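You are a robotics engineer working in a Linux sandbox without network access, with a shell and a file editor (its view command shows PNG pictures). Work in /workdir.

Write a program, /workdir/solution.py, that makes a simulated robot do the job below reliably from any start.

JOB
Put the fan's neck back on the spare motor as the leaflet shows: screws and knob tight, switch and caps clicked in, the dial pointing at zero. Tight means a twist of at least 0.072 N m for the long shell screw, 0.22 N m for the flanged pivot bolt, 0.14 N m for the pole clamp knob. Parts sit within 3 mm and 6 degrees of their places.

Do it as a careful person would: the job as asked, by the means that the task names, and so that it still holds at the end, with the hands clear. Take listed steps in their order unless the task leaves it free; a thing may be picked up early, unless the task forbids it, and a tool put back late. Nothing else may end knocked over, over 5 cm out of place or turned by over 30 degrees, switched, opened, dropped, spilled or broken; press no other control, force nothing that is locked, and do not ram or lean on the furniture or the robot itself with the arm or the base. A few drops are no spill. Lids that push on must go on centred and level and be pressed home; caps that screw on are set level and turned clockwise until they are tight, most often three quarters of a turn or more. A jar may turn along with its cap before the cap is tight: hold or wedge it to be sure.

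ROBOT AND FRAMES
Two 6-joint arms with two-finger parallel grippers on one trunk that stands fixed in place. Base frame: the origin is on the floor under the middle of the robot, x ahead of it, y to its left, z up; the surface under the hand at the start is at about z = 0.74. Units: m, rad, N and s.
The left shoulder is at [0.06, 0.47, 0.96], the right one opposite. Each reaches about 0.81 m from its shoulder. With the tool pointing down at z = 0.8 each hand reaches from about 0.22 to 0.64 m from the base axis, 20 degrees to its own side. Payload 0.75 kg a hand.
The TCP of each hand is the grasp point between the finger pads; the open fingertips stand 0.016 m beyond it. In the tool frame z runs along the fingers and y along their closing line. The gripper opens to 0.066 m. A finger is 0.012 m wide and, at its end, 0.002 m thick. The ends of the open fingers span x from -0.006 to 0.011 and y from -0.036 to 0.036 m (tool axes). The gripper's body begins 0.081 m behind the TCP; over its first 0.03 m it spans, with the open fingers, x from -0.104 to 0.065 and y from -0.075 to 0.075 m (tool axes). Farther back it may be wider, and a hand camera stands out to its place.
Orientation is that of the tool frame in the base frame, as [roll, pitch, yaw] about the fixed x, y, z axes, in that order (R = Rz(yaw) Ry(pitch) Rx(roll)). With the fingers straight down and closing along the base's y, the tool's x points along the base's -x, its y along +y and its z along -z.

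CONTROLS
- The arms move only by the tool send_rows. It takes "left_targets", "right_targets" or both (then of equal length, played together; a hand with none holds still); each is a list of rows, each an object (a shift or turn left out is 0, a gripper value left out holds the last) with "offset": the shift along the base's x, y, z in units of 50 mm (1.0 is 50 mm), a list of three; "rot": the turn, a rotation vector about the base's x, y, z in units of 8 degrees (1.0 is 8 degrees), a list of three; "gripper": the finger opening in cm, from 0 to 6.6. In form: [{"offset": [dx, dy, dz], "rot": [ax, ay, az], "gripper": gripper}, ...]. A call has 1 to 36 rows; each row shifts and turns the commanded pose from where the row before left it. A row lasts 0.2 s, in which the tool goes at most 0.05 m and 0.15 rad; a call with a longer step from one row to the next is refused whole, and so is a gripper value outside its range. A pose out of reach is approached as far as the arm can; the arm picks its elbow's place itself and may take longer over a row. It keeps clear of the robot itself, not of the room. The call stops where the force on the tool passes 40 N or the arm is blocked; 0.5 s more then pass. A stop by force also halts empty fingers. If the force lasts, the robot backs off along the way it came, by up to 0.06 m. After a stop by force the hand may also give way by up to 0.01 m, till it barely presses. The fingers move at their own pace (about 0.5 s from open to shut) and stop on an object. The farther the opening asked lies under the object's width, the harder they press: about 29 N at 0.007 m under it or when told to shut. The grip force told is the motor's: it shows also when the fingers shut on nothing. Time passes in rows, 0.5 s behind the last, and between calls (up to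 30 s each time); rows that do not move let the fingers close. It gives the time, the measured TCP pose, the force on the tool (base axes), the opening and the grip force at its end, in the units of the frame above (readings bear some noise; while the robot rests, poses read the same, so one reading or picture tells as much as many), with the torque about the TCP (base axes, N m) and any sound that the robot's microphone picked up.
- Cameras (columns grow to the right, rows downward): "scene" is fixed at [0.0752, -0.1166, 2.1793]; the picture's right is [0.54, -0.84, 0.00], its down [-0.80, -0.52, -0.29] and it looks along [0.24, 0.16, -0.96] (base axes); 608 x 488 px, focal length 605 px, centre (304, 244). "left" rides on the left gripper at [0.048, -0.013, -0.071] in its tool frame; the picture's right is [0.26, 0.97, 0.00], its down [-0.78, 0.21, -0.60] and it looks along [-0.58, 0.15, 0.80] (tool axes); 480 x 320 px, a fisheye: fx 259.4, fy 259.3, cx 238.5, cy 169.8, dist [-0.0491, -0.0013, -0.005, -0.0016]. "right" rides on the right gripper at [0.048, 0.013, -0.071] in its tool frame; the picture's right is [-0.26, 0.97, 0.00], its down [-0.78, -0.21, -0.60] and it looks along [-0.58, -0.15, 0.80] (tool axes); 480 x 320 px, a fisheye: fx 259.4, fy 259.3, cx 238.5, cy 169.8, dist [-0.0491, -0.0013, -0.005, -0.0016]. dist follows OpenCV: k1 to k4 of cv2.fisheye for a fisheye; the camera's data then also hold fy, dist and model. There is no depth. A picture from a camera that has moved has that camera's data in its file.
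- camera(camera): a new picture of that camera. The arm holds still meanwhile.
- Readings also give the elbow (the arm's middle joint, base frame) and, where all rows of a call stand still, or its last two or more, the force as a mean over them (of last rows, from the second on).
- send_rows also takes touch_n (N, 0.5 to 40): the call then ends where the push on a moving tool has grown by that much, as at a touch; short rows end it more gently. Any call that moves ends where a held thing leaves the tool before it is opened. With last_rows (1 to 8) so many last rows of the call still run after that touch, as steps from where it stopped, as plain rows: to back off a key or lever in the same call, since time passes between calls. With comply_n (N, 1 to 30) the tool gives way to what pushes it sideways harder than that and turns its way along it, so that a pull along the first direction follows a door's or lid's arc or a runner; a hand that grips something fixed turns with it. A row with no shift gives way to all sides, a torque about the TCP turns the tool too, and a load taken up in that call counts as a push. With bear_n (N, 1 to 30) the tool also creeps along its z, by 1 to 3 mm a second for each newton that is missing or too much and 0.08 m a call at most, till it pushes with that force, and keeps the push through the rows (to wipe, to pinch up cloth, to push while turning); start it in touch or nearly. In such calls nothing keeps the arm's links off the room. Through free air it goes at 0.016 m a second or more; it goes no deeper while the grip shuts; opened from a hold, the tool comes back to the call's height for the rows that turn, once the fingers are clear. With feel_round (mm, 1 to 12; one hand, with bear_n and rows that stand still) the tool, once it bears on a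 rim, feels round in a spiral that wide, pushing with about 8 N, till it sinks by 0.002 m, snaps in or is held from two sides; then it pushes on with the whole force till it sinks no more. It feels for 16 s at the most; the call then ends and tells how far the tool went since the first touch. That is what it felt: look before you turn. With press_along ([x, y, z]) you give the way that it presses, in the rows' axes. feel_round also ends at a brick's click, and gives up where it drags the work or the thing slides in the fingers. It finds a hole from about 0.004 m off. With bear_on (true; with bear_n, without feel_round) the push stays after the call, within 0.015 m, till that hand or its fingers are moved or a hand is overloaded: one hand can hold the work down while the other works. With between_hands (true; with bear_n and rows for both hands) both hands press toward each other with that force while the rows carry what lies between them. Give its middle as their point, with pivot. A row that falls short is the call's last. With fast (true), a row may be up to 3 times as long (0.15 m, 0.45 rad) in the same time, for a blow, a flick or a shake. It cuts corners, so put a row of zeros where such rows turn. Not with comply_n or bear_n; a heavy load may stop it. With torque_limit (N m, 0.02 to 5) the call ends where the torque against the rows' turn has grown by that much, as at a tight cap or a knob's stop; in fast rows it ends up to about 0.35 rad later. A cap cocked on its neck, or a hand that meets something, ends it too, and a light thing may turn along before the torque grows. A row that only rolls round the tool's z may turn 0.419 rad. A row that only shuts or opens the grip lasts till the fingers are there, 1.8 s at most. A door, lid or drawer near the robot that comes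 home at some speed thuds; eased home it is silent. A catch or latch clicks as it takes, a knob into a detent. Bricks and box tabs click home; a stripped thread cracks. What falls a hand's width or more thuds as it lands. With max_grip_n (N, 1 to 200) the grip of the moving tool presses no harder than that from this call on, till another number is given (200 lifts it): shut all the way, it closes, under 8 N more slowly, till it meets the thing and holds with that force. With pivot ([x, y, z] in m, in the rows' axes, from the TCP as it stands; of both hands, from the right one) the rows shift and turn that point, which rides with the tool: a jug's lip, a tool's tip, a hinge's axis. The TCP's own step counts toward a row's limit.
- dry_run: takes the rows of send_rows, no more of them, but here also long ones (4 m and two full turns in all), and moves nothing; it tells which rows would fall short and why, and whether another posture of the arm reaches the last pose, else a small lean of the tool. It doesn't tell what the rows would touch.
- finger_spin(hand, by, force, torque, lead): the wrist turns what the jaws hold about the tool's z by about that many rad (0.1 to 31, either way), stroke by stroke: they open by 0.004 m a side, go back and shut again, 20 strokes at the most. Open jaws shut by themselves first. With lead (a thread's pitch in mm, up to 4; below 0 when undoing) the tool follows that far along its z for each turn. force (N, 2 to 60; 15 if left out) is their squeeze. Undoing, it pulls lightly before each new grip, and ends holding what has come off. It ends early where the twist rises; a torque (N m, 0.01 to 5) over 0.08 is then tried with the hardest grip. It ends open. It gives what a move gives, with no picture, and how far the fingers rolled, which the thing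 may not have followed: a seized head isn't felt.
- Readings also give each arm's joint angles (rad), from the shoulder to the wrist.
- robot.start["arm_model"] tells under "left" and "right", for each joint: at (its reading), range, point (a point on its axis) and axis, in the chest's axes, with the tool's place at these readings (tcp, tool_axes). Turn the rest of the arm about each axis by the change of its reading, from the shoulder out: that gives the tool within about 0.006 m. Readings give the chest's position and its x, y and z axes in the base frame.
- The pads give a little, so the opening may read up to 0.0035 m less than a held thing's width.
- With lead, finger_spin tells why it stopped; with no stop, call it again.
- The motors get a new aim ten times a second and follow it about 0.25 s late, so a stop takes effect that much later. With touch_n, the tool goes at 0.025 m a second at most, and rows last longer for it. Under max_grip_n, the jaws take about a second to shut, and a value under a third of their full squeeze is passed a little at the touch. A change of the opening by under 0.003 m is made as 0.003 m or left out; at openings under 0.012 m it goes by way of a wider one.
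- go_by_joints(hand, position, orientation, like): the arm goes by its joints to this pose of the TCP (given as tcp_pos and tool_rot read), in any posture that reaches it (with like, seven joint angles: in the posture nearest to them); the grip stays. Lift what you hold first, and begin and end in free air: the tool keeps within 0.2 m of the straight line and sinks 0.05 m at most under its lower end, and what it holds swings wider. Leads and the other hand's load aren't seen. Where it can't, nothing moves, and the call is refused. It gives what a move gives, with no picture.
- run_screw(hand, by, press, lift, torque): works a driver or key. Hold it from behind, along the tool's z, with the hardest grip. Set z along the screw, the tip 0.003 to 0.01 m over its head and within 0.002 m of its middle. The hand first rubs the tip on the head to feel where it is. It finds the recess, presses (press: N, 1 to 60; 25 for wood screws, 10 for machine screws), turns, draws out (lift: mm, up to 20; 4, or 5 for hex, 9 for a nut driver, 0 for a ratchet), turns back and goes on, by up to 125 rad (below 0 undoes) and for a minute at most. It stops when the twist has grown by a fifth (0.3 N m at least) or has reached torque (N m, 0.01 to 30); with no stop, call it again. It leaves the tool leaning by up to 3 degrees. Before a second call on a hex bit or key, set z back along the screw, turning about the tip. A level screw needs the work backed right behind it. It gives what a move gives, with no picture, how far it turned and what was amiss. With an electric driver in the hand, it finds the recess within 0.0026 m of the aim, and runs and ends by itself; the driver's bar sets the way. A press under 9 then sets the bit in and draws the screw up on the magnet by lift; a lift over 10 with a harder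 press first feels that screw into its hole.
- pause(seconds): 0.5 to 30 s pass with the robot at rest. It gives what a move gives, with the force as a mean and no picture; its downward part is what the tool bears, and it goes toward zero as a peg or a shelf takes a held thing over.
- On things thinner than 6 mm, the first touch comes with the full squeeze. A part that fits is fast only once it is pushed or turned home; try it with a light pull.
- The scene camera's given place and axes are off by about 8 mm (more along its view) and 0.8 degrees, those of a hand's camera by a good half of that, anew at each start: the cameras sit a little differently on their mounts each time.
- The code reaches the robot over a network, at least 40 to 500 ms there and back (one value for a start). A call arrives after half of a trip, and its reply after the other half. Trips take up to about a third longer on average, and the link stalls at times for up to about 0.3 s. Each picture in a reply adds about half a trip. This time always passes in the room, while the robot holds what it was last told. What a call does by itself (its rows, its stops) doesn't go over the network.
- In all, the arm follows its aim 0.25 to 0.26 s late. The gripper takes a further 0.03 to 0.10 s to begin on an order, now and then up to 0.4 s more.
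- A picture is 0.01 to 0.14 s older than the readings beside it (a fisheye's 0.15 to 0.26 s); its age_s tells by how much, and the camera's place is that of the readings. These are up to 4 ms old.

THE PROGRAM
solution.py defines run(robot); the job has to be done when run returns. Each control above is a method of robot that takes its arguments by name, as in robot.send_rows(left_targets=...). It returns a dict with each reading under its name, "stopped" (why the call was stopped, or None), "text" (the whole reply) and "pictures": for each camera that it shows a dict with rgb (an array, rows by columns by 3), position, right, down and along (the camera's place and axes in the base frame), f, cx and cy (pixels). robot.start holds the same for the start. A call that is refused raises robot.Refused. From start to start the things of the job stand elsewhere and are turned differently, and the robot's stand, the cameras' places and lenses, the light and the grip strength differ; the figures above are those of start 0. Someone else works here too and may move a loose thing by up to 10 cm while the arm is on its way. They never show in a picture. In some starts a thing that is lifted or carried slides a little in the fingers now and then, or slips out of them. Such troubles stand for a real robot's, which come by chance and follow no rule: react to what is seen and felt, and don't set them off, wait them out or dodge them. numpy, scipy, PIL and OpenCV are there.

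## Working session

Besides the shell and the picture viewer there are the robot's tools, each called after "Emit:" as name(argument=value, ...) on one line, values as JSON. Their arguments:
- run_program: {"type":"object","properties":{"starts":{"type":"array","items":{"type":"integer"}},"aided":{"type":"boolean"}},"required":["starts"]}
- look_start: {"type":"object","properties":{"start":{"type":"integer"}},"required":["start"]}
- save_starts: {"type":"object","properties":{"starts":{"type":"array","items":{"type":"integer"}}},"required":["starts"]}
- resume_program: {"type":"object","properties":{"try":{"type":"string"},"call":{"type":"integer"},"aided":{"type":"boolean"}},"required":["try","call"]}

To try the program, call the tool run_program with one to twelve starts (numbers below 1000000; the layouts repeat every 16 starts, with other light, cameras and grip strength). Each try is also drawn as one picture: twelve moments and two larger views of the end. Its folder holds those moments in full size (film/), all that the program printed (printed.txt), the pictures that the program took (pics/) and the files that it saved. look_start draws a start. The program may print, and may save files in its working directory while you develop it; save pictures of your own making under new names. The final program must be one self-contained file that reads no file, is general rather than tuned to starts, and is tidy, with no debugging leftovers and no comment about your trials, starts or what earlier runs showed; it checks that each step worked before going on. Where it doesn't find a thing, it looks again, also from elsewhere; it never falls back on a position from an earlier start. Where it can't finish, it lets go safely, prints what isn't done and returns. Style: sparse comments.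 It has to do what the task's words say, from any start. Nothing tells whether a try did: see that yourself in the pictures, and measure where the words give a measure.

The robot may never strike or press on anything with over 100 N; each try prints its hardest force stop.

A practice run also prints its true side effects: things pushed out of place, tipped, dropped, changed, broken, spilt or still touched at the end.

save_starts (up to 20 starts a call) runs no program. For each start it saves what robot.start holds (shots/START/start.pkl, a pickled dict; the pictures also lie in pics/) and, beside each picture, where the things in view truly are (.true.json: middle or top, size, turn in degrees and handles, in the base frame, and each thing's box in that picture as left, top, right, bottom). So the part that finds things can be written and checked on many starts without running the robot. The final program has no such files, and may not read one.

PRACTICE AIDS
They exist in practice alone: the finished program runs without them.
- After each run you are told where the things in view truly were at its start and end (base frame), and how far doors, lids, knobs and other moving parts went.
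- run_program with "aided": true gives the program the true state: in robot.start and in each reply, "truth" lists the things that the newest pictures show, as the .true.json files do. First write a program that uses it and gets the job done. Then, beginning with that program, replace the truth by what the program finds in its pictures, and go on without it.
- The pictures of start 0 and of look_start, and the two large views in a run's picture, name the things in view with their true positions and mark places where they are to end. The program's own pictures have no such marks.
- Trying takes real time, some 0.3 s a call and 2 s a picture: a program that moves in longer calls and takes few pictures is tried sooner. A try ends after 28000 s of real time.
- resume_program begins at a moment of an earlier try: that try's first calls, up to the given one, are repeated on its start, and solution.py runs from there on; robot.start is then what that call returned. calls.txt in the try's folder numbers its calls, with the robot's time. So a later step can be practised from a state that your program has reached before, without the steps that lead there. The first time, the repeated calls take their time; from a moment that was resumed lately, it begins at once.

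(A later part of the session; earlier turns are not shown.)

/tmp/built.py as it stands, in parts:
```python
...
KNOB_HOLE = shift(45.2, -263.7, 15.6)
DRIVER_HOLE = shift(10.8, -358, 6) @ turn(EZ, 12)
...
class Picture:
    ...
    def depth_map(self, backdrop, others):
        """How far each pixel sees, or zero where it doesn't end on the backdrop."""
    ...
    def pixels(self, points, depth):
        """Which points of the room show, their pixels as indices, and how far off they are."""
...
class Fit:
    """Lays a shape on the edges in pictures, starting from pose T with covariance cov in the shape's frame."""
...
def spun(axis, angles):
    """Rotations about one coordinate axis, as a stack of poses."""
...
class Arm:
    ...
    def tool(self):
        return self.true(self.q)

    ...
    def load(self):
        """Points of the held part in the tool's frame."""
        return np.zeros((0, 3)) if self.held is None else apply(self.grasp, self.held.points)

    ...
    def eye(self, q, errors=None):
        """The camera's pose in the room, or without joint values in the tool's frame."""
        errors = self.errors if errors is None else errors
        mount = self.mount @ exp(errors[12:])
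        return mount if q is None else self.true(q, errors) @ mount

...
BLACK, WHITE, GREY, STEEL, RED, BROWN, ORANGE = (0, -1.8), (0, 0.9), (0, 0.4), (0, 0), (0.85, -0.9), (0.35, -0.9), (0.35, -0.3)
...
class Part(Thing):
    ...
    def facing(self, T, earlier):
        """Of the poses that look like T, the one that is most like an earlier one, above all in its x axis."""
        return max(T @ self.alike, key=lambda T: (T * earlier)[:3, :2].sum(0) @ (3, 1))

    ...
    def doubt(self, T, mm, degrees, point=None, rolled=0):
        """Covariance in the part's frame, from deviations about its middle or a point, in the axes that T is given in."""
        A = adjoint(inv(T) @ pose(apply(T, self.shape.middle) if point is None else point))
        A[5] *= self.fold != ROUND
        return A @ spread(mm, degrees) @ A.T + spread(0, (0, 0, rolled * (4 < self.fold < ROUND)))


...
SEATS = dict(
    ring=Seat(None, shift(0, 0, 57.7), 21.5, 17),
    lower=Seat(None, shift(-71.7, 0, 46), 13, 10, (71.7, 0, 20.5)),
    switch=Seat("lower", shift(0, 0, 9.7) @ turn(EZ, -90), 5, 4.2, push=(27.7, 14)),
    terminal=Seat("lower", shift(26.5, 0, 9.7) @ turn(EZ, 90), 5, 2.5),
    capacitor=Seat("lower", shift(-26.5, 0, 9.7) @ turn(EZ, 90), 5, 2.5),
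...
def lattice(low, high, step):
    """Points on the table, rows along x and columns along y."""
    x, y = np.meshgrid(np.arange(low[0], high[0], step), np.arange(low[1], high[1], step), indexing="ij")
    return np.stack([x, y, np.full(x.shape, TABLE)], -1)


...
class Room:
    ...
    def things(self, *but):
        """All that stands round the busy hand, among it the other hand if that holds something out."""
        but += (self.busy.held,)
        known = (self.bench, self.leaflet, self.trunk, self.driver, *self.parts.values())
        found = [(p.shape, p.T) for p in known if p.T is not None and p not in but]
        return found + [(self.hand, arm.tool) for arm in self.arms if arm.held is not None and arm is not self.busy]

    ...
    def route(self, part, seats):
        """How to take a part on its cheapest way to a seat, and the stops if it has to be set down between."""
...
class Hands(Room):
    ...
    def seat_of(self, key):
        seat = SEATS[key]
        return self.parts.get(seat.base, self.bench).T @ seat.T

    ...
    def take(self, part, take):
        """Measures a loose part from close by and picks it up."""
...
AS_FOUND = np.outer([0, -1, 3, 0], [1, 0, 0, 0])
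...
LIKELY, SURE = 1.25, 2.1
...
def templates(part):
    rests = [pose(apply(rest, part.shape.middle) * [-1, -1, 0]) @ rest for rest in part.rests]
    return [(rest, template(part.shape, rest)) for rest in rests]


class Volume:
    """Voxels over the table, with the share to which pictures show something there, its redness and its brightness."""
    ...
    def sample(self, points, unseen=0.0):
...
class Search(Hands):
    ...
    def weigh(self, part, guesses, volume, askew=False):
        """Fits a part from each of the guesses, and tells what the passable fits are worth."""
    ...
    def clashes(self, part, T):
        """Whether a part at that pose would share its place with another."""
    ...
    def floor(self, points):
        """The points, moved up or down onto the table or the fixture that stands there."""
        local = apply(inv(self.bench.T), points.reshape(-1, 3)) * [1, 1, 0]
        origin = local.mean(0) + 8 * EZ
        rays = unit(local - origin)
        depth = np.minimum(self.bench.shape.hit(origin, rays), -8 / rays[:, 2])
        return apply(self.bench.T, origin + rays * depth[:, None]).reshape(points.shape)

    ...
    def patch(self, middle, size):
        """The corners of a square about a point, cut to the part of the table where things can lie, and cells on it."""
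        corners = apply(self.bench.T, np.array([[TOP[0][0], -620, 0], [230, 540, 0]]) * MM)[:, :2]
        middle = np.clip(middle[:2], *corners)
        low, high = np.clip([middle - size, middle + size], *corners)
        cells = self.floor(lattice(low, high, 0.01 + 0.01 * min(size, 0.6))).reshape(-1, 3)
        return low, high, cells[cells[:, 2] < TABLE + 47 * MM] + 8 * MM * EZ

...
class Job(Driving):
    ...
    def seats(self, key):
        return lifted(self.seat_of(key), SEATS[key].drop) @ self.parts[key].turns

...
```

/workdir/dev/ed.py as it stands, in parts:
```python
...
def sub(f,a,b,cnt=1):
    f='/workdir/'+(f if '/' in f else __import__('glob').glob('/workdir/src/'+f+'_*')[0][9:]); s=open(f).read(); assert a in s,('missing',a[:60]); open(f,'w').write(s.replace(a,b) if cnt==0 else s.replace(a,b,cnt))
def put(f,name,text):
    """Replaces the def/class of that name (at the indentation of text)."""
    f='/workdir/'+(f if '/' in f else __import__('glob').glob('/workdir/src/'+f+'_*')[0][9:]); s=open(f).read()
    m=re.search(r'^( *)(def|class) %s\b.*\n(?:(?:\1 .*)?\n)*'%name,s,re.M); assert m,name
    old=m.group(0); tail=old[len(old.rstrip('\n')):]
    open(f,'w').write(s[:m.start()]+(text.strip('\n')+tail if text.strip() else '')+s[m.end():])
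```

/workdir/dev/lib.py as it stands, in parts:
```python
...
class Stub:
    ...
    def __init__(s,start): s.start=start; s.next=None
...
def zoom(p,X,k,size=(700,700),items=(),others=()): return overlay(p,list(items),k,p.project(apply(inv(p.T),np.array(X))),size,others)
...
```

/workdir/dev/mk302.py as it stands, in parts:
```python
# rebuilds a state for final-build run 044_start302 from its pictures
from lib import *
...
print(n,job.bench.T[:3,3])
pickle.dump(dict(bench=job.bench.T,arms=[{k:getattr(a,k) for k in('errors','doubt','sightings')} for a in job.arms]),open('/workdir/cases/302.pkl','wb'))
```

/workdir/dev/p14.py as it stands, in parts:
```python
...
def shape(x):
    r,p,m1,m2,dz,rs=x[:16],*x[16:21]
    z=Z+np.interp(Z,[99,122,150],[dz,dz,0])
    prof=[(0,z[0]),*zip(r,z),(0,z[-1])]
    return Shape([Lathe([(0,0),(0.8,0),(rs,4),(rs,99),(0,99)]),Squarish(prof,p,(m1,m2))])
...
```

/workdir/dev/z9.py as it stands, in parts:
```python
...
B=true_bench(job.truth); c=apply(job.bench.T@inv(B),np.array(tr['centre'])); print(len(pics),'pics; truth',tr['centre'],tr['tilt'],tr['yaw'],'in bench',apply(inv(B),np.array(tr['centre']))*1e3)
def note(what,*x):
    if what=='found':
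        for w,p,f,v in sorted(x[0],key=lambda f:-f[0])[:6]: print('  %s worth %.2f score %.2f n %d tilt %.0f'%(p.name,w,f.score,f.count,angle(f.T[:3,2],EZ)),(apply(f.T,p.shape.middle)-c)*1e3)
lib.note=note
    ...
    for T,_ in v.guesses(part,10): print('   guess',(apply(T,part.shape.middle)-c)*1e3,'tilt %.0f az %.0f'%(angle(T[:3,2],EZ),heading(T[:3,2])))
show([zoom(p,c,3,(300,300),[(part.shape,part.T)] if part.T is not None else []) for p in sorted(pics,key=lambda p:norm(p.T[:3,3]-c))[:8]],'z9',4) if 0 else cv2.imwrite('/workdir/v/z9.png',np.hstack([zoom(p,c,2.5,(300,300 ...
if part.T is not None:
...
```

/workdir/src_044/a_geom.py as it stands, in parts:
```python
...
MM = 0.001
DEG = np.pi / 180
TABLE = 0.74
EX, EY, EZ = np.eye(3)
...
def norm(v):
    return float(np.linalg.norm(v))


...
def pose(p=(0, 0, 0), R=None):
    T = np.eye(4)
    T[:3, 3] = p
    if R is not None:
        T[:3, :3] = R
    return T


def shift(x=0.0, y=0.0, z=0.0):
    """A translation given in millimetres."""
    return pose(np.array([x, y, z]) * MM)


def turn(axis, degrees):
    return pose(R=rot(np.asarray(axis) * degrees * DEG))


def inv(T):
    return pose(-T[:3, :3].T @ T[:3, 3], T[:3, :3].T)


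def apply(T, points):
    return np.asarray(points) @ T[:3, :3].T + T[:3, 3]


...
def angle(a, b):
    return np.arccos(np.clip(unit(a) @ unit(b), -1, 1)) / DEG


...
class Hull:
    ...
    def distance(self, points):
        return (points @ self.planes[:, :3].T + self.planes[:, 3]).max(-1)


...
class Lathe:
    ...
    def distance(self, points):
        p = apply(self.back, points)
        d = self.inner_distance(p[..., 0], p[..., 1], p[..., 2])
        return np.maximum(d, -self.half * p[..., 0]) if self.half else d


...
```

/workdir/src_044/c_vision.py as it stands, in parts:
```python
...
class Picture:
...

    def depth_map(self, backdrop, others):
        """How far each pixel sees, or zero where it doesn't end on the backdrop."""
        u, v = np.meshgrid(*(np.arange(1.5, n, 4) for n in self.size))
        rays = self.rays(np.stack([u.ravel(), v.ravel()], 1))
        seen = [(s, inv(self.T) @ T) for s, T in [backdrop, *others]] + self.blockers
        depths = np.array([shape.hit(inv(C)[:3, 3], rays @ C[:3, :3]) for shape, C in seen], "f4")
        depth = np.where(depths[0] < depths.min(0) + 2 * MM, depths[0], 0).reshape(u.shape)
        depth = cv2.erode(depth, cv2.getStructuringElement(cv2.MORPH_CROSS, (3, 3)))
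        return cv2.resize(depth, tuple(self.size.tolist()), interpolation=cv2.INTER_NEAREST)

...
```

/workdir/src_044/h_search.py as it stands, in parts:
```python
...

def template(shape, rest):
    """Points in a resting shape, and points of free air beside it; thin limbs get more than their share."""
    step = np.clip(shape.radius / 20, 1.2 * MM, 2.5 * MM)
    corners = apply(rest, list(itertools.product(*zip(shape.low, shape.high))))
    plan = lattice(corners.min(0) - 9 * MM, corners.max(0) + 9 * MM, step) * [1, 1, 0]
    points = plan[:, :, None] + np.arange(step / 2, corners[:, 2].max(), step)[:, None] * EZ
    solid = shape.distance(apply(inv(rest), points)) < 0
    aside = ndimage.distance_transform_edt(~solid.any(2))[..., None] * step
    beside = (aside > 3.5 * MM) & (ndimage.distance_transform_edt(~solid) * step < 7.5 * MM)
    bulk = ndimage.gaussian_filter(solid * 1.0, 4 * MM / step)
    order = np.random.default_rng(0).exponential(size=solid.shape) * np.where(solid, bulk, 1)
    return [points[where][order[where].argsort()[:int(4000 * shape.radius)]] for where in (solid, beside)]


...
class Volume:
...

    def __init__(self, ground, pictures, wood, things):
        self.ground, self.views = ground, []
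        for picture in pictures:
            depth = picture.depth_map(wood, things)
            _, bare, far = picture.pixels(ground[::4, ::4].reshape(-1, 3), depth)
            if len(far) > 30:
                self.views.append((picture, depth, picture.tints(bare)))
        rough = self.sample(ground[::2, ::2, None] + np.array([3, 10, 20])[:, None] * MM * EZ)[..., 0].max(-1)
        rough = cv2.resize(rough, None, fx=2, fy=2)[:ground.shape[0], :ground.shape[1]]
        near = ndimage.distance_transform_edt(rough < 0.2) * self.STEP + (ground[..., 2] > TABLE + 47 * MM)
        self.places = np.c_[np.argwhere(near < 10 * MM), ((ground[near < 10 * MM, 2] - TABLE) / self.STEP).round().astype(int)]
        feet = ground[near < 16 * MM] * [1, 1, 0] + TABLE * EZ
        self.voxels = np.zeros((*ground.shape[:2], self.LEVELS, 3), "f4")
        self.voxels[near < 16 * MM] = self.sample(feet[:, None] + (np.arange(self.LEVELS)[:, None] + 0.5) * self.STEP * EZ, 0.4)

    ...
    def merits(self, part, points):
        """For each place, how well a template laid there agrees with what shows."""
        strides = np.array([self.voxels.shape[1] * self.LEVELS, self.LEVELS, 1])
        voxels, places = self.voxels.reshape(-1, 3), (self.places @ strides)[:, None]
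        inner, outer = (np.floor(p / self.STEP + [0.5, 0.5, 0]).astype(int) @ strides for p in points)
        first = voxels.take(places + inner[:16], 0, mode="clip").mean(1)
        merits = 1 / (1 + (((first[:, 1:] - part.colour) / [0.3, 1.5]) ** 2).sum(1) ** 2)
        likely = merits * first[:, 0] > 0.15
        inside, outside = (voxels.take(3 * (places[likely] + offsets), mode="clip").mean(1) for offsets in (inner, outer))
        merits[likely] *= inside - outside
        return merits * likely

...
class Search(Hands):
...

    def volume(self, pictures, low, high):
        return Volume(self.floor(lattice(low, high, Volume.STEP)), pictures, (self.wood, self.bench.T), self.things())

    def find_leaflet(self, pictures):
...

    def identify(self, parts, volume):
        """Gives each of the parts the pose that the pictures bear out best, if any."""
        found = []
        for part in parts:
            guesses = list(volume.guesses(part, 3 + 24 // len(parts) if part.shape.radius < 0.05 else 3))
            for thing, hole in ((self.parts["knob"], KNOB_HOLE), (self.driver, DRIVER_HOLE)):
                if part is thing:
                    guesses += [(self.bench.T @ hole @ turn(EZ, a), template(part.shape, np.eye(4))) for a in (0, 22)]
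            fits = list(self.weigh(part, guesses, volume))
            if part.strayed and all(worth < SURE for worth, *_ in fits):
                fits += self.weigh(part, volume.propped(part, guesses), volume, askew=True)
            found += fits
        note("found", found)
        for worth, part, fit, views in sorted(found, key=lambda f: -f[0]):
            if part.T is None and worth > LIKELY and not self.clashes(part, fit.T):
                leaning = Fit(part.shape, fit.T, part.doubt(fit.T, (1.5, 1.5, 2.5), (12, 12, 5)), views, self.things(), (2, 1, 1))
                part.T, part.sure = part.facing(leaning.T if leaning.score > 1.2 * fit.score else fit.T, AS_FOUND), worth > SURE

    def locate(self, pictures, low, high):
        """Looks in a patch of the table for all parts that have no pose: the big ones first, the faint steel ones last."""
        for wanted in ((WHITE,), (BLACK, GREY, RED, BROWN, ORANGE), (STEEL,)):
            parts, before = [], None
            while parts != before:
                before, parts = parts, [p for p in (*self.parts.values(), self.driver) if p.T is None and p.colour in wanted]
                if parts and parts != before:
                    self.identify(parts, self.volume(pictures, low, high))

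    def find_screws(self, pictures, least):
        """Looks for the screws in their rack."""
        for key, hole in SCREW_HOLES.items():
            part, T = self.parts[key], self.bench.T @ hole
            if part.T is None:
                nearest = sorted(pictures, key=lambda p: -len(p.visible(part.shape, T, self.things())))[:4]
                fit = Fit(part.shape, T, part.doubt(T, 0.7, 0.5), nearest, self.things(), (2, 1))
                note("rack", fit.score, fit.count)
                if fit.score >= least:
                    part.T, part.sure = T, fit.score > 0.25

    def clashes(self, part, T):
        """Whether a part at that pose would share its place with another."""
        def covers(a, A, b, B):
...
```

```bash
cd /workdir/dev; export OMP_NUM_THREADS=1 OPENBLAS_NUM_THREADS=1; sed -n 1,24p ../src/a_geom.py; cat > /tmp/e2.py <<'E'
from ed import *
sub('c','''    def depth_map(self, backdrop, others):
        """How far each pixel sees, or zero where it doesn't end on the backdrop."""''','''    def depth_map(self, backdrops, others):
        """How far each pixel sees, or zero where it doesn't end on one of the backdrops."""''')
sub('c','''for s, T in [backdrop, *others]] + self.blockers''','''for s, T in backdrops + others] + self.blockers''')
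sub('c','''        depth = np.where(depths[0] < depths.min(0) + 2 * MM, depths[0], 0).reshape(u.shape)
        depth = cv2.erode(depth, cv2.getStructuringElement(cv2.MORPH_CROSS, (3, 3)))''','''        depth = depths[:len(backdrops)].min(0)
        depth = np.where(depth < depths.min(0) + 2 * MM, depth, 0).reshape(u.shape)
        depth = cv2.erode(depth, cv2.getStructuringElement(cv2.MORPH_CROSS, (3, 3)))''')
sub('h','''    def __init__(self, ground, pictures, wood, things):
        self.ground, self.views = ground, []
        for picture in pictures:
            depth = picture.depth_map(wood, things)
            _, bare, far = picture.pixels(ground[::4, ::4].reshape(-1, 3), depth)
            if len(far) > 30:
                self.views.append((picture, depth, picture.tints(bare)))
''','''    def __init__(self, ground, pictures, wood, pale, things):
        """Before the wood anything shows, before the pale things only what is dark or red."""
        self.ground, self.views = ground, []
        for picture in pictures:
            depth = picture.depth_map([wood, *pale], things)
            bare_wood = picture.depth_map([wood], things) if pale else depth
            _, bare, far = picture.pixels(ground[::4, ::4].reshape(-1, 3), bare_wood)
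            if len(far) > 30:
                tints = picture.tints(bare)
                tints[..., 0] *= (bare_wood > 0) | (tints[..., 1] > 0.15) | (tints[..., 2] < -1.1)
                self.views.append((picture, depth, tints))
''')
sub('h','''        merits = 1 / (1 + (((first[:, 1:] - part.colour) / [0.3, 1.5]) ** 2).sum(1) ** 2)
''','''        merits = likeness(first, part.colour)
''')
sub('h','''def template(shape, rest):''','''def likeness(tints, colour):
    return 1 / (1 + (((tints[..., 1:] - colour) / [0.3, 1.5]) ** 2).sum(-1) ** 2)


def template(shape, rest):''')
put('h','propped','')
sub('h','''    def volume(self, pictures, low, high):
        return Volume(self.floor(lattice(low, high, Volume.STEP)), pictures, (self.wood, self.bench.T), self.things())
''','''    def volume(self, pictures, low, high, pale=()):
        return Volume(self.floor(lattice(low, high, Volume.STEP)), pictures, (self.wood, self.bench.T), pale, self.things())
''')
put('h','identify','''
    def identify(self, parts, volume):
        """Gives each of the parts the pose that the pictures bear out best, if any."""
        found = []
        for part in parts:
            guesses = list(volume.guesses(part, 3 + 24 // len(parts) if part.shape.radius < 0.05 else 3))
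            for thing, hole in ((self.parts["knob"], KNOB_HOLE), (self.driver, DRIVER_HOLE)):
                if part is thing:
                    guesses += [(self.bench.T @ hole @ turn(EZ, a), template(part.shape, np.eye(4))) for a in (0, 22)]
            found += self.weigh(part, guesses, volume)
        note("found", found)
        for worth, part, fit, views in sorted(found, key=lambda f: -f[0]):
            if part.T is None and worth > LIKELY and not self.clashes(part, fit.T):
                leaning = Fit(part.shape, fit.T, part.doubt(fit.T, (1.5, 1.5, 2.5), (12, 12, 5)), views, self.things(), (2, 1, 1))
                part.T, part.sure = part.facing(leaning.T if leaning.score > 1.2 * fit.score else fit.T, AS_FOUND), worth > SURE

    def slanted(self, part, volume, middle):
        """The poses about a point, at any slant, in which a part best fills what shows there and keeps out of other things."""
        def merits(poses):
            cells = ((points @ poses[:, :3, :3].transpose(0, 2, 1) + poses[:, None, :3, 3] - cube[0, 0, 0]) / step for points in (inner, outer))
            inside, outside = (ndimage.map_coordinates(v, c.transpose(2, 0, 1), order=0).mean(1) for v, c in zip((shown - solid, shown), cells))
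            return inside - outside

        def shaken(poses, mm, turns):
            poses = poses @ pose(part.shape.middle) @ turns @ pose(-part.shape.middle)
            poses[:, :3, 3] += self.random.normal(0, mm * MM, (len(poses), 3))
            return poses

        (rest, points), step, size = templates(part)[0], part.shape.radius / 14, part.shape.radius / MM
        inner, outer = (apply(inv(rest), p[:100]) for p in points)
        cube = middle + (np.indices((56, 56, 56)).transpose(1, 2, 3, 0) - 28) * step
        solid = np.minimum(self.distance(cube, self.things(), 0.0), cube[..., 2] - TABLE) < -1 * MM
        shown = volume.sample(cube, 0.4)[..., 0] * ~solid
        yaws, heights, rolls = self.random.uniform(-1, 1, (3, 12000))
        poses = shaken(pose(middle - part.shape.middle), size / 4, spun(2, np.pi * yaws) @ spun(1, np.arccos(heights)) @ spun(2, np.pi * rolls))
        poses = poses[merits(poses).argsort()[-300:]]
        for _ in range(25):
            a, b, c = self.random.normal(0, 5 * DEG, (3, len(poses)))
            tried = shaken(poses, size / 25, spun(0, a) @ spun(1, b) @ spun(2, c))
            poses = np.where((merits(tried) > merits(poses))[:, None, None], tried, poses)
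        return [(T, (inner, outer)) for T in poses[merits(poses).argsort()[:-150:-2]]]

    def rummage(self, part, pictures, low, high):
        """Looks for a part that may be propped on something or lie on the work itself, where most of its colour shows."""
        shells = [(p.shape, p.T) for p in self.parts.values() if p.fitted and p.colour == WHITE]
        before, part.T = part.T, None
        volume = self.volume(pictures, low, high, [(self.bench.shape, self.bench.T), *shells] * (part.colour[1] < 0))
        points = lattice(low, high, 5 * MM)[:, :, None] + np.arange(2.5, 160, 5)[:, None] * MM * EZ
        gaps = np.minimum(self.distance(points, self.things()), points[..., 2] - TABLE)
        near, amount, found = (gaps > 0) & (gaps < part.shape.radius), np.zeros(gaps.shape), []
        tints = volume.sample(points[near])
        amount[near] = tints[:, 0] ** 2 * likeness(tints, part.colour)
        amount = ndimage.gaussian_filter(amount, part.shape.radius / (15 * MM))
        for _ in range(2):
            middle = points[np.unravel_index(amount.argmax(), amount.shape)]
            note("peak", middle, amount.max())
            found += self.weigh(part, self.slanted(part, volume, middle), volume, askew=True)
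            amount[np.linalg.norm(points - middle, axis=-1) < 1.5 * part.shape.radius] = 0
        note("found", found)
        worth, _, fit, _ = max(found, key=lambda f: f[0], default=(0, part, None, ()))
        part.T, part.sure = (part.facing(fit.T, AS_FOUND), worth > SURE) if worth > LIKELY else (before, False)
''')
sub('h','''                    self.identify(parts, self.volume(pictures, low, high))
''','''                    self.identify(parts, self.volume(pictures, low, high))
        for part in (*self.parts.values(), self.driver):
            if part.strayed and (part.T is None or not part.sure):
                self.rummage(part, pictures, low, high)
''')
E
PYTHONPATH=.:$PYTHONPATH python /tmp/e2.py; cat > z14.py <<'E'
import lib
from lib import *
job,F,pic=bare('044_start302'); num=lambda f:int(os.path.basename(f).split('_')[0]); S=pickle.load(open('/workdir/cases/302.pkl','rb'))
job.bench.T=S['bench']; job.driver.T=job.bench.T@DRIVER_HOLE; job.leaflet.T=job.bench.T@shift(200,340); job.leaflet.sure=True
for a,x in zip(job.arms,S['arms']): a.__dict__.update(x)
for k in list(SEATS)[:9]: job.parts[k].T,job.parts[k].fitted=job.seat_of(k),True
pics=[pic(f) for f in F if int(sys.argv[1])<=num(f)<=int(sys.argv[2])]; part=job.parts['washer']; part.strayed=True; c=apply(job.bench.T,[.022,0,.076])
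def note(what,*x):
    if what=='peak': print(what,(x[0]-c)*1e3,x[1])
    if what=='found':
        for w,p,f,v in sorted([f for f in x[0] if f[1] is part],key=lambda f:-f[0])[:5]: print('  %s worth %.2f score %.2f n %d tilt %.0f'%(p.name,w,f.score,f.count,angle(f.T[:3,2],EZ)),(apply(f.T,p.shape.middle)-c)*1e3)
lib.note=note; low,high,_=job.patch(job.bench.T[:3,3],0.14); t0=time.time(); job.rummage(part,pics,low,high); print(len(pics),time.time()-t0,part.T is not None,part.sure)
cv2.imwrite('/workdir/v/z9.png',np.hstack([zoom(p,c,3,(300,300),[(part.shape,part.T)] if part.T is not None else [],job.things(part)) for p in sorted(pics,key=lambda p:norm(p.T[:3,3]-c))[:6]]))
if part.T is not None:
    job.busy=job.arms[0]; take,stops=job.route(part,job.seats('washer')); print('route',take.cost,take.arm and take.arm.side,bool(stops),take.arm and (angle(take.tool[:3,2],-EZ),take.tool[2,1]/DEG,take.opening))
E
sed -i 's/^def note(what,\*x):/def note(what,*x):\n    if what=="peak": print(what,(x[0]-c)*1e3,x[1])/' z9.py
python z9.py 043_start206 terminal switch 238 275;  python z14.py 1017 1040
```

```text
"""Puts the fan's neck back on the spare motor.

The hand cameras find things by laying the edges of their shapes on the pictures, and the cradle serves to calibrate the arms.
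Each part is taken, set down and taken afresh where no grip reaches its seat, measured in the fingers, and felt into its place.
Fasteners are run in with the fingers; the screws and the bolt are then tightened with the screwdriver.
"""
import collections
import contextlib
import copy
import functools
import itertools

import cv2
import numpy as np
from scipy import ndimage
from scipy.spatial import ConvexHull

MM = 0.001
DEG = np.pi / 180
TABLE = 0.74
EX, EY, EZ = np.eye(3)


# ---------------------------------------------------------------- poses
9 pics; truth [0.476, 0.07, 0.756] 116 138.0 in bench [-34. -60.  16.]
peak [15.   5.  11.5] 0.2318291170111002
peak [-80.   85.   31.5] 0.016035674589537943
  switch worth 1.12 score 0.30 n 950 tilt 56 [ 4.06 16.84 16.78]
  switch worth 1.09 score 0.28 n 969 tilt 45 [14.08 -4.37 19.07]
  switch worth 1.07 score 0.30 n 900 tilt 55 [ 4.05 16.78 16.66]
  switch worth 1.00 score 0.28 n 970 tilt 45 [13.99 -4.41 19.18]
  switch worth 0.99 score 0.28 n 951 tilt 46 [14.03 -4.39 19.01]
  switch worth 0.76 score 0.27 n 911 tilt 130 [ 3.25  2.83 -0.78]
-> None 10.0s
   guess [15.    5.   14.75] tilt 0 az 0
   guess [15.    2.5  14.75] tilt 0 az 0
   guess [17.5   5.   14.75] tilt 0 az 0
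   guess [17.5   5.   14.75] tilt 0 az 0
   guess [14.98 19.98  7.45] tilt 90 az 90
   guess [ 25.  -10.   -1.8] tilt 90 az -60
   guess [ 2.5  17.48  7.45] tilt 90 az 150
   guess [30.  12.5 -1.8] tilt 90 az 30
   guess [ 25.  -15.   -1.8] tilt 90 az -60
   guess [  5.  -15.   -1.8] tilt 90 az -120
peak [-6.99  0.51  6.5 ] 0.11538040835065692
peak [ -1.99 -14.49 -18.5 ] 0.014591308827245845
  washer worth 1.74 score 0.50 n 163 tilt 68 [-1.15  2.45 -6.72]
  washer worth 1.65 score 0.41 n 313 tilt 109 [-2.52  2.83 -5.27]
  washer worth 1.56 score 0.46 n 192 tilt 67 [-0.96  2.73 -6.33]
  washer worth 1.55 score 0.45 n 177 tilt 68 [-1.18  2.6  -6.47]
  washer worth 1.55 score 0.43 n 204 tilt 68 [-0.98  2.5  -6.87]
7 7.934301137924194 True False
route 7.411918316420433 left True (np.float64(19.300268755374837), np.float64(2.653798895915268), np.float64(0.034529996991174226))
```

```bash
cd /workdir; ls; ls src dev; wc -l src/* solution.py; diff -r src src_044 | head -300
```

```text
cases
dev
pics
runs
shots
solution.py
src
src_031
src_033
src_034
src_035
src_037
src_038
src_040
src_040b
src_041
src_042
src_043
src_044
start0
v
dev:
L
a2.py
a3.py
a4.py
a5.py
a6.py
a7.py
a8.py
aid.py
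am.pkl
am.py
am2.py
am3.py
ba.py
base0.py
col0.py
d1.py
e1.py
e2.py
e3.py
e4.py
ed.py
fing.pkl
found
fr.py
g1.py
g10.py
g11.py
g12.py
g2.py
g3.py
g4.py
g5.py
g6.py
g7.py
g8.py
g9.py
hooks.py
j1.py
j2.py
k1.py
k2.py
k3.py
k4.py
k5.py
k6.py
k7.py
kin0.py
lg.py
lib.py
m_aided.py
m_e5.py
m_hand.py
m_job.py
m_rec.py
m_x.py
memtest.py
mk.py
mk302.py
ov.py
p1.py
p10.py
p11.py
p12.py
p13.py
p14.py
p15.py
p2.py
p3.py
p4.py
p5.py
p6.py
p7.py
p8.py
p9.py
q.py
refit.py
replay.py
s1.py
s10.py
s11.py
s12.py
s2.py
s3.py
s4.py
s5.py
s6.py
s7.py
s8.py
s9.py
sfm.py
smoke.py
smoke2.py
state_5_0.pkl
state_5_11.pkl
state_5_7.pkl
sw.py
t1.py
t2.py
t3.py
t4.py
t5.py
t6.py
t7.py
t8.py
t9.py
tl.py
u1.py
u2.py
u3.py
u4.py
u5.py
unused.py
vis0.py
w1.py
w2.py
w3.py
w4.py
w5.py
w6.py
x1.py
x2.py
x3.py
x4.py
x5.py
x6.py
x7.py
x8.py
x9.py
y1.py
y10.py
y2.py
y3.py
y4.py
y5.py
y6.py
y7.py
y8.py
y9.py
z1.py
z10.py
z11.py
z12.py
z13.py
z14.py
z2.py
z3.py
z4.py
z5.py
z6.py
z7.py
z8.py
z9.py

src:
a_geom.py
b_shapes.py
c_vision.py
d_arm.py
e_parts.py
f_room.py
g_hands.py
h_search.py
i_driver.py
j_job.py
   313 src/a_geom.py
   196 src/b_shapes.py
   195 src/c_vision.py
   370 src/d_arm.py
   170 src/e_parts.py
   205 src/f_room.py
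   280 src/g_hands.py
   404 src/h_search.py
   263 src/i_driver.py
   263 src/j_job.py
  2586 solution.py
  5245 total
diff -r src/c_vision.py src_044/c_vision.py
102,103c102,103
<     def depth_map(self, backdrops, others):
<         """How far each pixel sees, or zero where it doesn't end on one of the backdrops."""
---
>     def depth_map(self, backdrop, others):
>         """How far each pixel sees, or zero where it doesn't end on the backdrop."""
106c106
<         seen = [(s, inv(self.T) @ T) for s, T in backdrops + others] + self.blockers
---
>         seen = [(s, inv(self.T) @ T) for s, T in [backdrop, *others]] + self.blockers
108,109c108
<         depth = depths[:len(backdrops)].min(0)
<         depth = np.where(depth < depths.min(0) + 2 * MM, depth, 0).reshape(u.shape)
---
>         depth = np.where(depths[0] < depths.min(0) + 2 * MM, depths[0], 0).reshape(u.shape)
diff -r src/h_search.py src_044/h_search.py
25,28d24
< def likeness(tints, colour):
<     return 1 / (1 + (((tints[..., 1:] - colour) / [0.3, 1.5]) ** 2).sum(-1) ** 2)
< 
< 
54,55c50
<     def __init__(self, ground, pictures, wood, pale, things):
<         """Before the wood anything shows, before the pale things only what is dark or red."""
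---
>     def __init__(self, ground, pictures, wood, things):
58,60c53,54
<             depth = picture.depth_map([wood, *pale], things)
<             bare_wood = picture.depth_map([wood], things) if pale else depth
<             _, bare, far = picture.pixels(ground[::4, ::4].reshape(-1, 3), bare_wood)
---
>             depth = picture.depth_map(wood, things)
>             _, bare, far = picture.pixels(ground[::4, ::4].reshape(-1, 3), depth)
62,64c56
<                 tints = picture.tints(bare)
<                 tints[..., 0] *= (bare_wood > 0) | (tints[..., 1] > 0.15) | (tints[..., 2] < -1.1)
<                 self.views.append((picture, depth, tints))
---
>                 self.views.append((picture, depth, picture.tints(bare)))
93c85
<         merits = likeness(first, part.colour)
---
>         merits = 1 / (1 + (((first[:, 1:] - part.colour) / [0.3, 1.5]) ** 2).sum(1) ** 2)
114a107,124
>     def propped(self, part, guesses):
>         """The likeliest poses near the best of some guesses in which a part lies askew, propped on something."""
>         def cells(poses, points):
>             return ((points @ poses[:, :3, :3].transpose(0, 2, 1) + poses[:, None, :3, 3] - corner) / self.STEP).transpose(2, 0, 1)
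> 
>         def merits(poses, points):
>             inside, outside = (ndimage.map_coordinates(self.voxels[..., 0], cells(poses, p), order=0).mean(1) for p in points)
>             return inside - outside
> 
>         corner = np.r_[self.ground[0, 0, :2], TABLE + self.STEP / 2]
>         floor, skews = (self.ground[..., 2] - corner[2]) / self.STEP, [pose(d[:3] * part.shape.radius / 4, rot(d[3:] * 22 * DEG)) for d in DRAWS]
>         for T, points in sorted(guesses, key=lambda guess: -merits(guess[0][None], guess[1])[0])[:12]:
>             middle = pose(apply(T, part.shape.middle))
>             poses = middle @ skews @ inv(middle) @ T
>             x, y, z = cells(poses, part.points)
>             poses[:, 2, 3] += (ndimage.map_coordinates(floor, [x, y], order=0) - z).max(1) * self.STEP
>             yield from ((T, points) for T in poses[merits(poses, points).argsort()[:-40:-5]])
> 
145,146c155,156
<     def volume(self, pictures, low, high, pale=()):
<         return Volume(self.floor(lattice(low, high, Volume.STEP)), pictures, (self.wood, self.bench.T), pale, self.things())
---
>     def volume(self, pictures, low, high):
>         return Volume(self.floor(lattice(low, high, Volume.STEP)), pictures, (self.wood, self.bench.T), self.things())
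184c194,197
<             found += self.weigh(part, guesses, volume)
---
>             fits = list(self.weigh(part, guesses, volume))
>             if part.strayed and all(worth < SURE for worth, *_ in fits):
>                 fits += self.weigh(part, volume.propped(part, guesses), volume, askew=True)
>             found += fits
191,236d203
<     def slanted(self, part, volume, middle):
<         """The poses about a point, at any slant, in which a part best fills what shows there and keeps out of other things."""
<         def merits(poses):
<             cells = ((points @ poses[:, :3, :3].transpose(0, 2, 1) + poses[:, None, :3, 3] - cube[0, 0, 0]) / step for points in (inner, outer))
<             inside, outside = (ndimage.map_coordinates(v, c.transpose(2, 0, 1), order=0).mean(1) for v, c in zip((shown - solid, shown), cells))
<             return inside - outside
< 
<         def shaken(poses, mm, turns):
<             poses = poses @ pose(part.shape.middle) @ turns @ pose(-part.shape.middle)
<             poses[:, :3, 3] += self.random.normal(0, mm * MM, (len(poses), 3))
<             return poses
< 
<         (rest, points), step, size = templates(part)[0], part.shape.radius / 14, part.shape.radius / MM
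<         inner, outer = (apply(inv(rest), p[:100]) for p in points)
<         cube = middle + (np.indices((56, 56, 56)).transpose(1, 2, 3, 0) - 28) * step
<         solid = np.minimum(self.distance(cube, self.things(), 0.0), cube[..., 2] - TABLE) < -1 * MM
<         shown = volume.sample(cube, 0.4)[..., 0] * ~solid
<         yaws, heights, rolls = self.random.uniform(-1, 1, (3, 12000))
<         poses = shaken(pose(middle - part.shape.middle), size / 4, spun(2, np.pi * yaws) @ spun(1, np.arccos(heights)) @ spun(2, np.pi * rolls))
<         poses = poses[merits(poses).argsort()[-300:]]
<         for _ in range(25):
<             a, b, c = self.random.normal(0, 5 * DEG, (3, len(poses)))
<             tried = shaken(poses, size / 25, spun(0, a) @ spun(1, b) @ spun(2, c))
<             poses = np.where((merits(tried) > merits(poses))[:, None, None], tried, poses)
<         return [(T, (inner, outer)) for T in poses[merits(poses).argsort()[:-150:-2]]]
< 
<     def rummage(self, part, pictures, low, high):
<         """Looks for a part that may be propped on something or lie on the work itself, where most of its colour shows."""
<         shells = [(p.shape, p.T) for p in self.parts.values() if p.fitted and p.colour == WHITE]
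<         before, part.T = part.T, None
<         volume = self.volume(pictures, low, high, [(self.bench.shape, self.bench.T), *shells] * (part.colour[1] < 0))
<         points = lattice(low, high, 5 * MM)[:, :, None] + np.arange(2.5, 160, 5)[:, None] * MM * EZ
<         gaps = np.minimum(self.distance(points, self.things()), points[..., 2] - TABLE)
<         near, amount, found = (gaps > 0) & (gaps < part.shape.radius), np.zeros(gaps.shape), []
<         tints = volume.sample(points[near])
<         amount[near] = tints[:, 0] ** 2 * likeness(tints, part.colour)
<         amount = ndimage.gaussian_filter(amount, part.shape.radius / (15 * MM))
<         for _ in range(2):
<             middle = points[np.unravel_index(amount.argmax(), amount.shape)]
<             note("peak", middle, amount.max())
<             found += self.weigh(part, self.slanted(part, volume, middle), volume, askew=True)
<             amount[np.linalg.norm(points - middle, axis=-1) < 1.5 * part.shape.radius] = 0
<         note("found", found)
<         worth, _, fit, _ = max(found, key=lambda f: f[0], default=(0, part, None, ()))
<         part.T, part.sure = (part.facing(fit.T, AS_FOUND), worth > SURE) if worth > LIKELY else (before, False)
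< 
245,247d211
<         for part in (*self.parts.values(), self.driver):
<             if part.strayed and (part.T is None or not part.sure):
<                 self.rummage(part, pictures, low, high)
```

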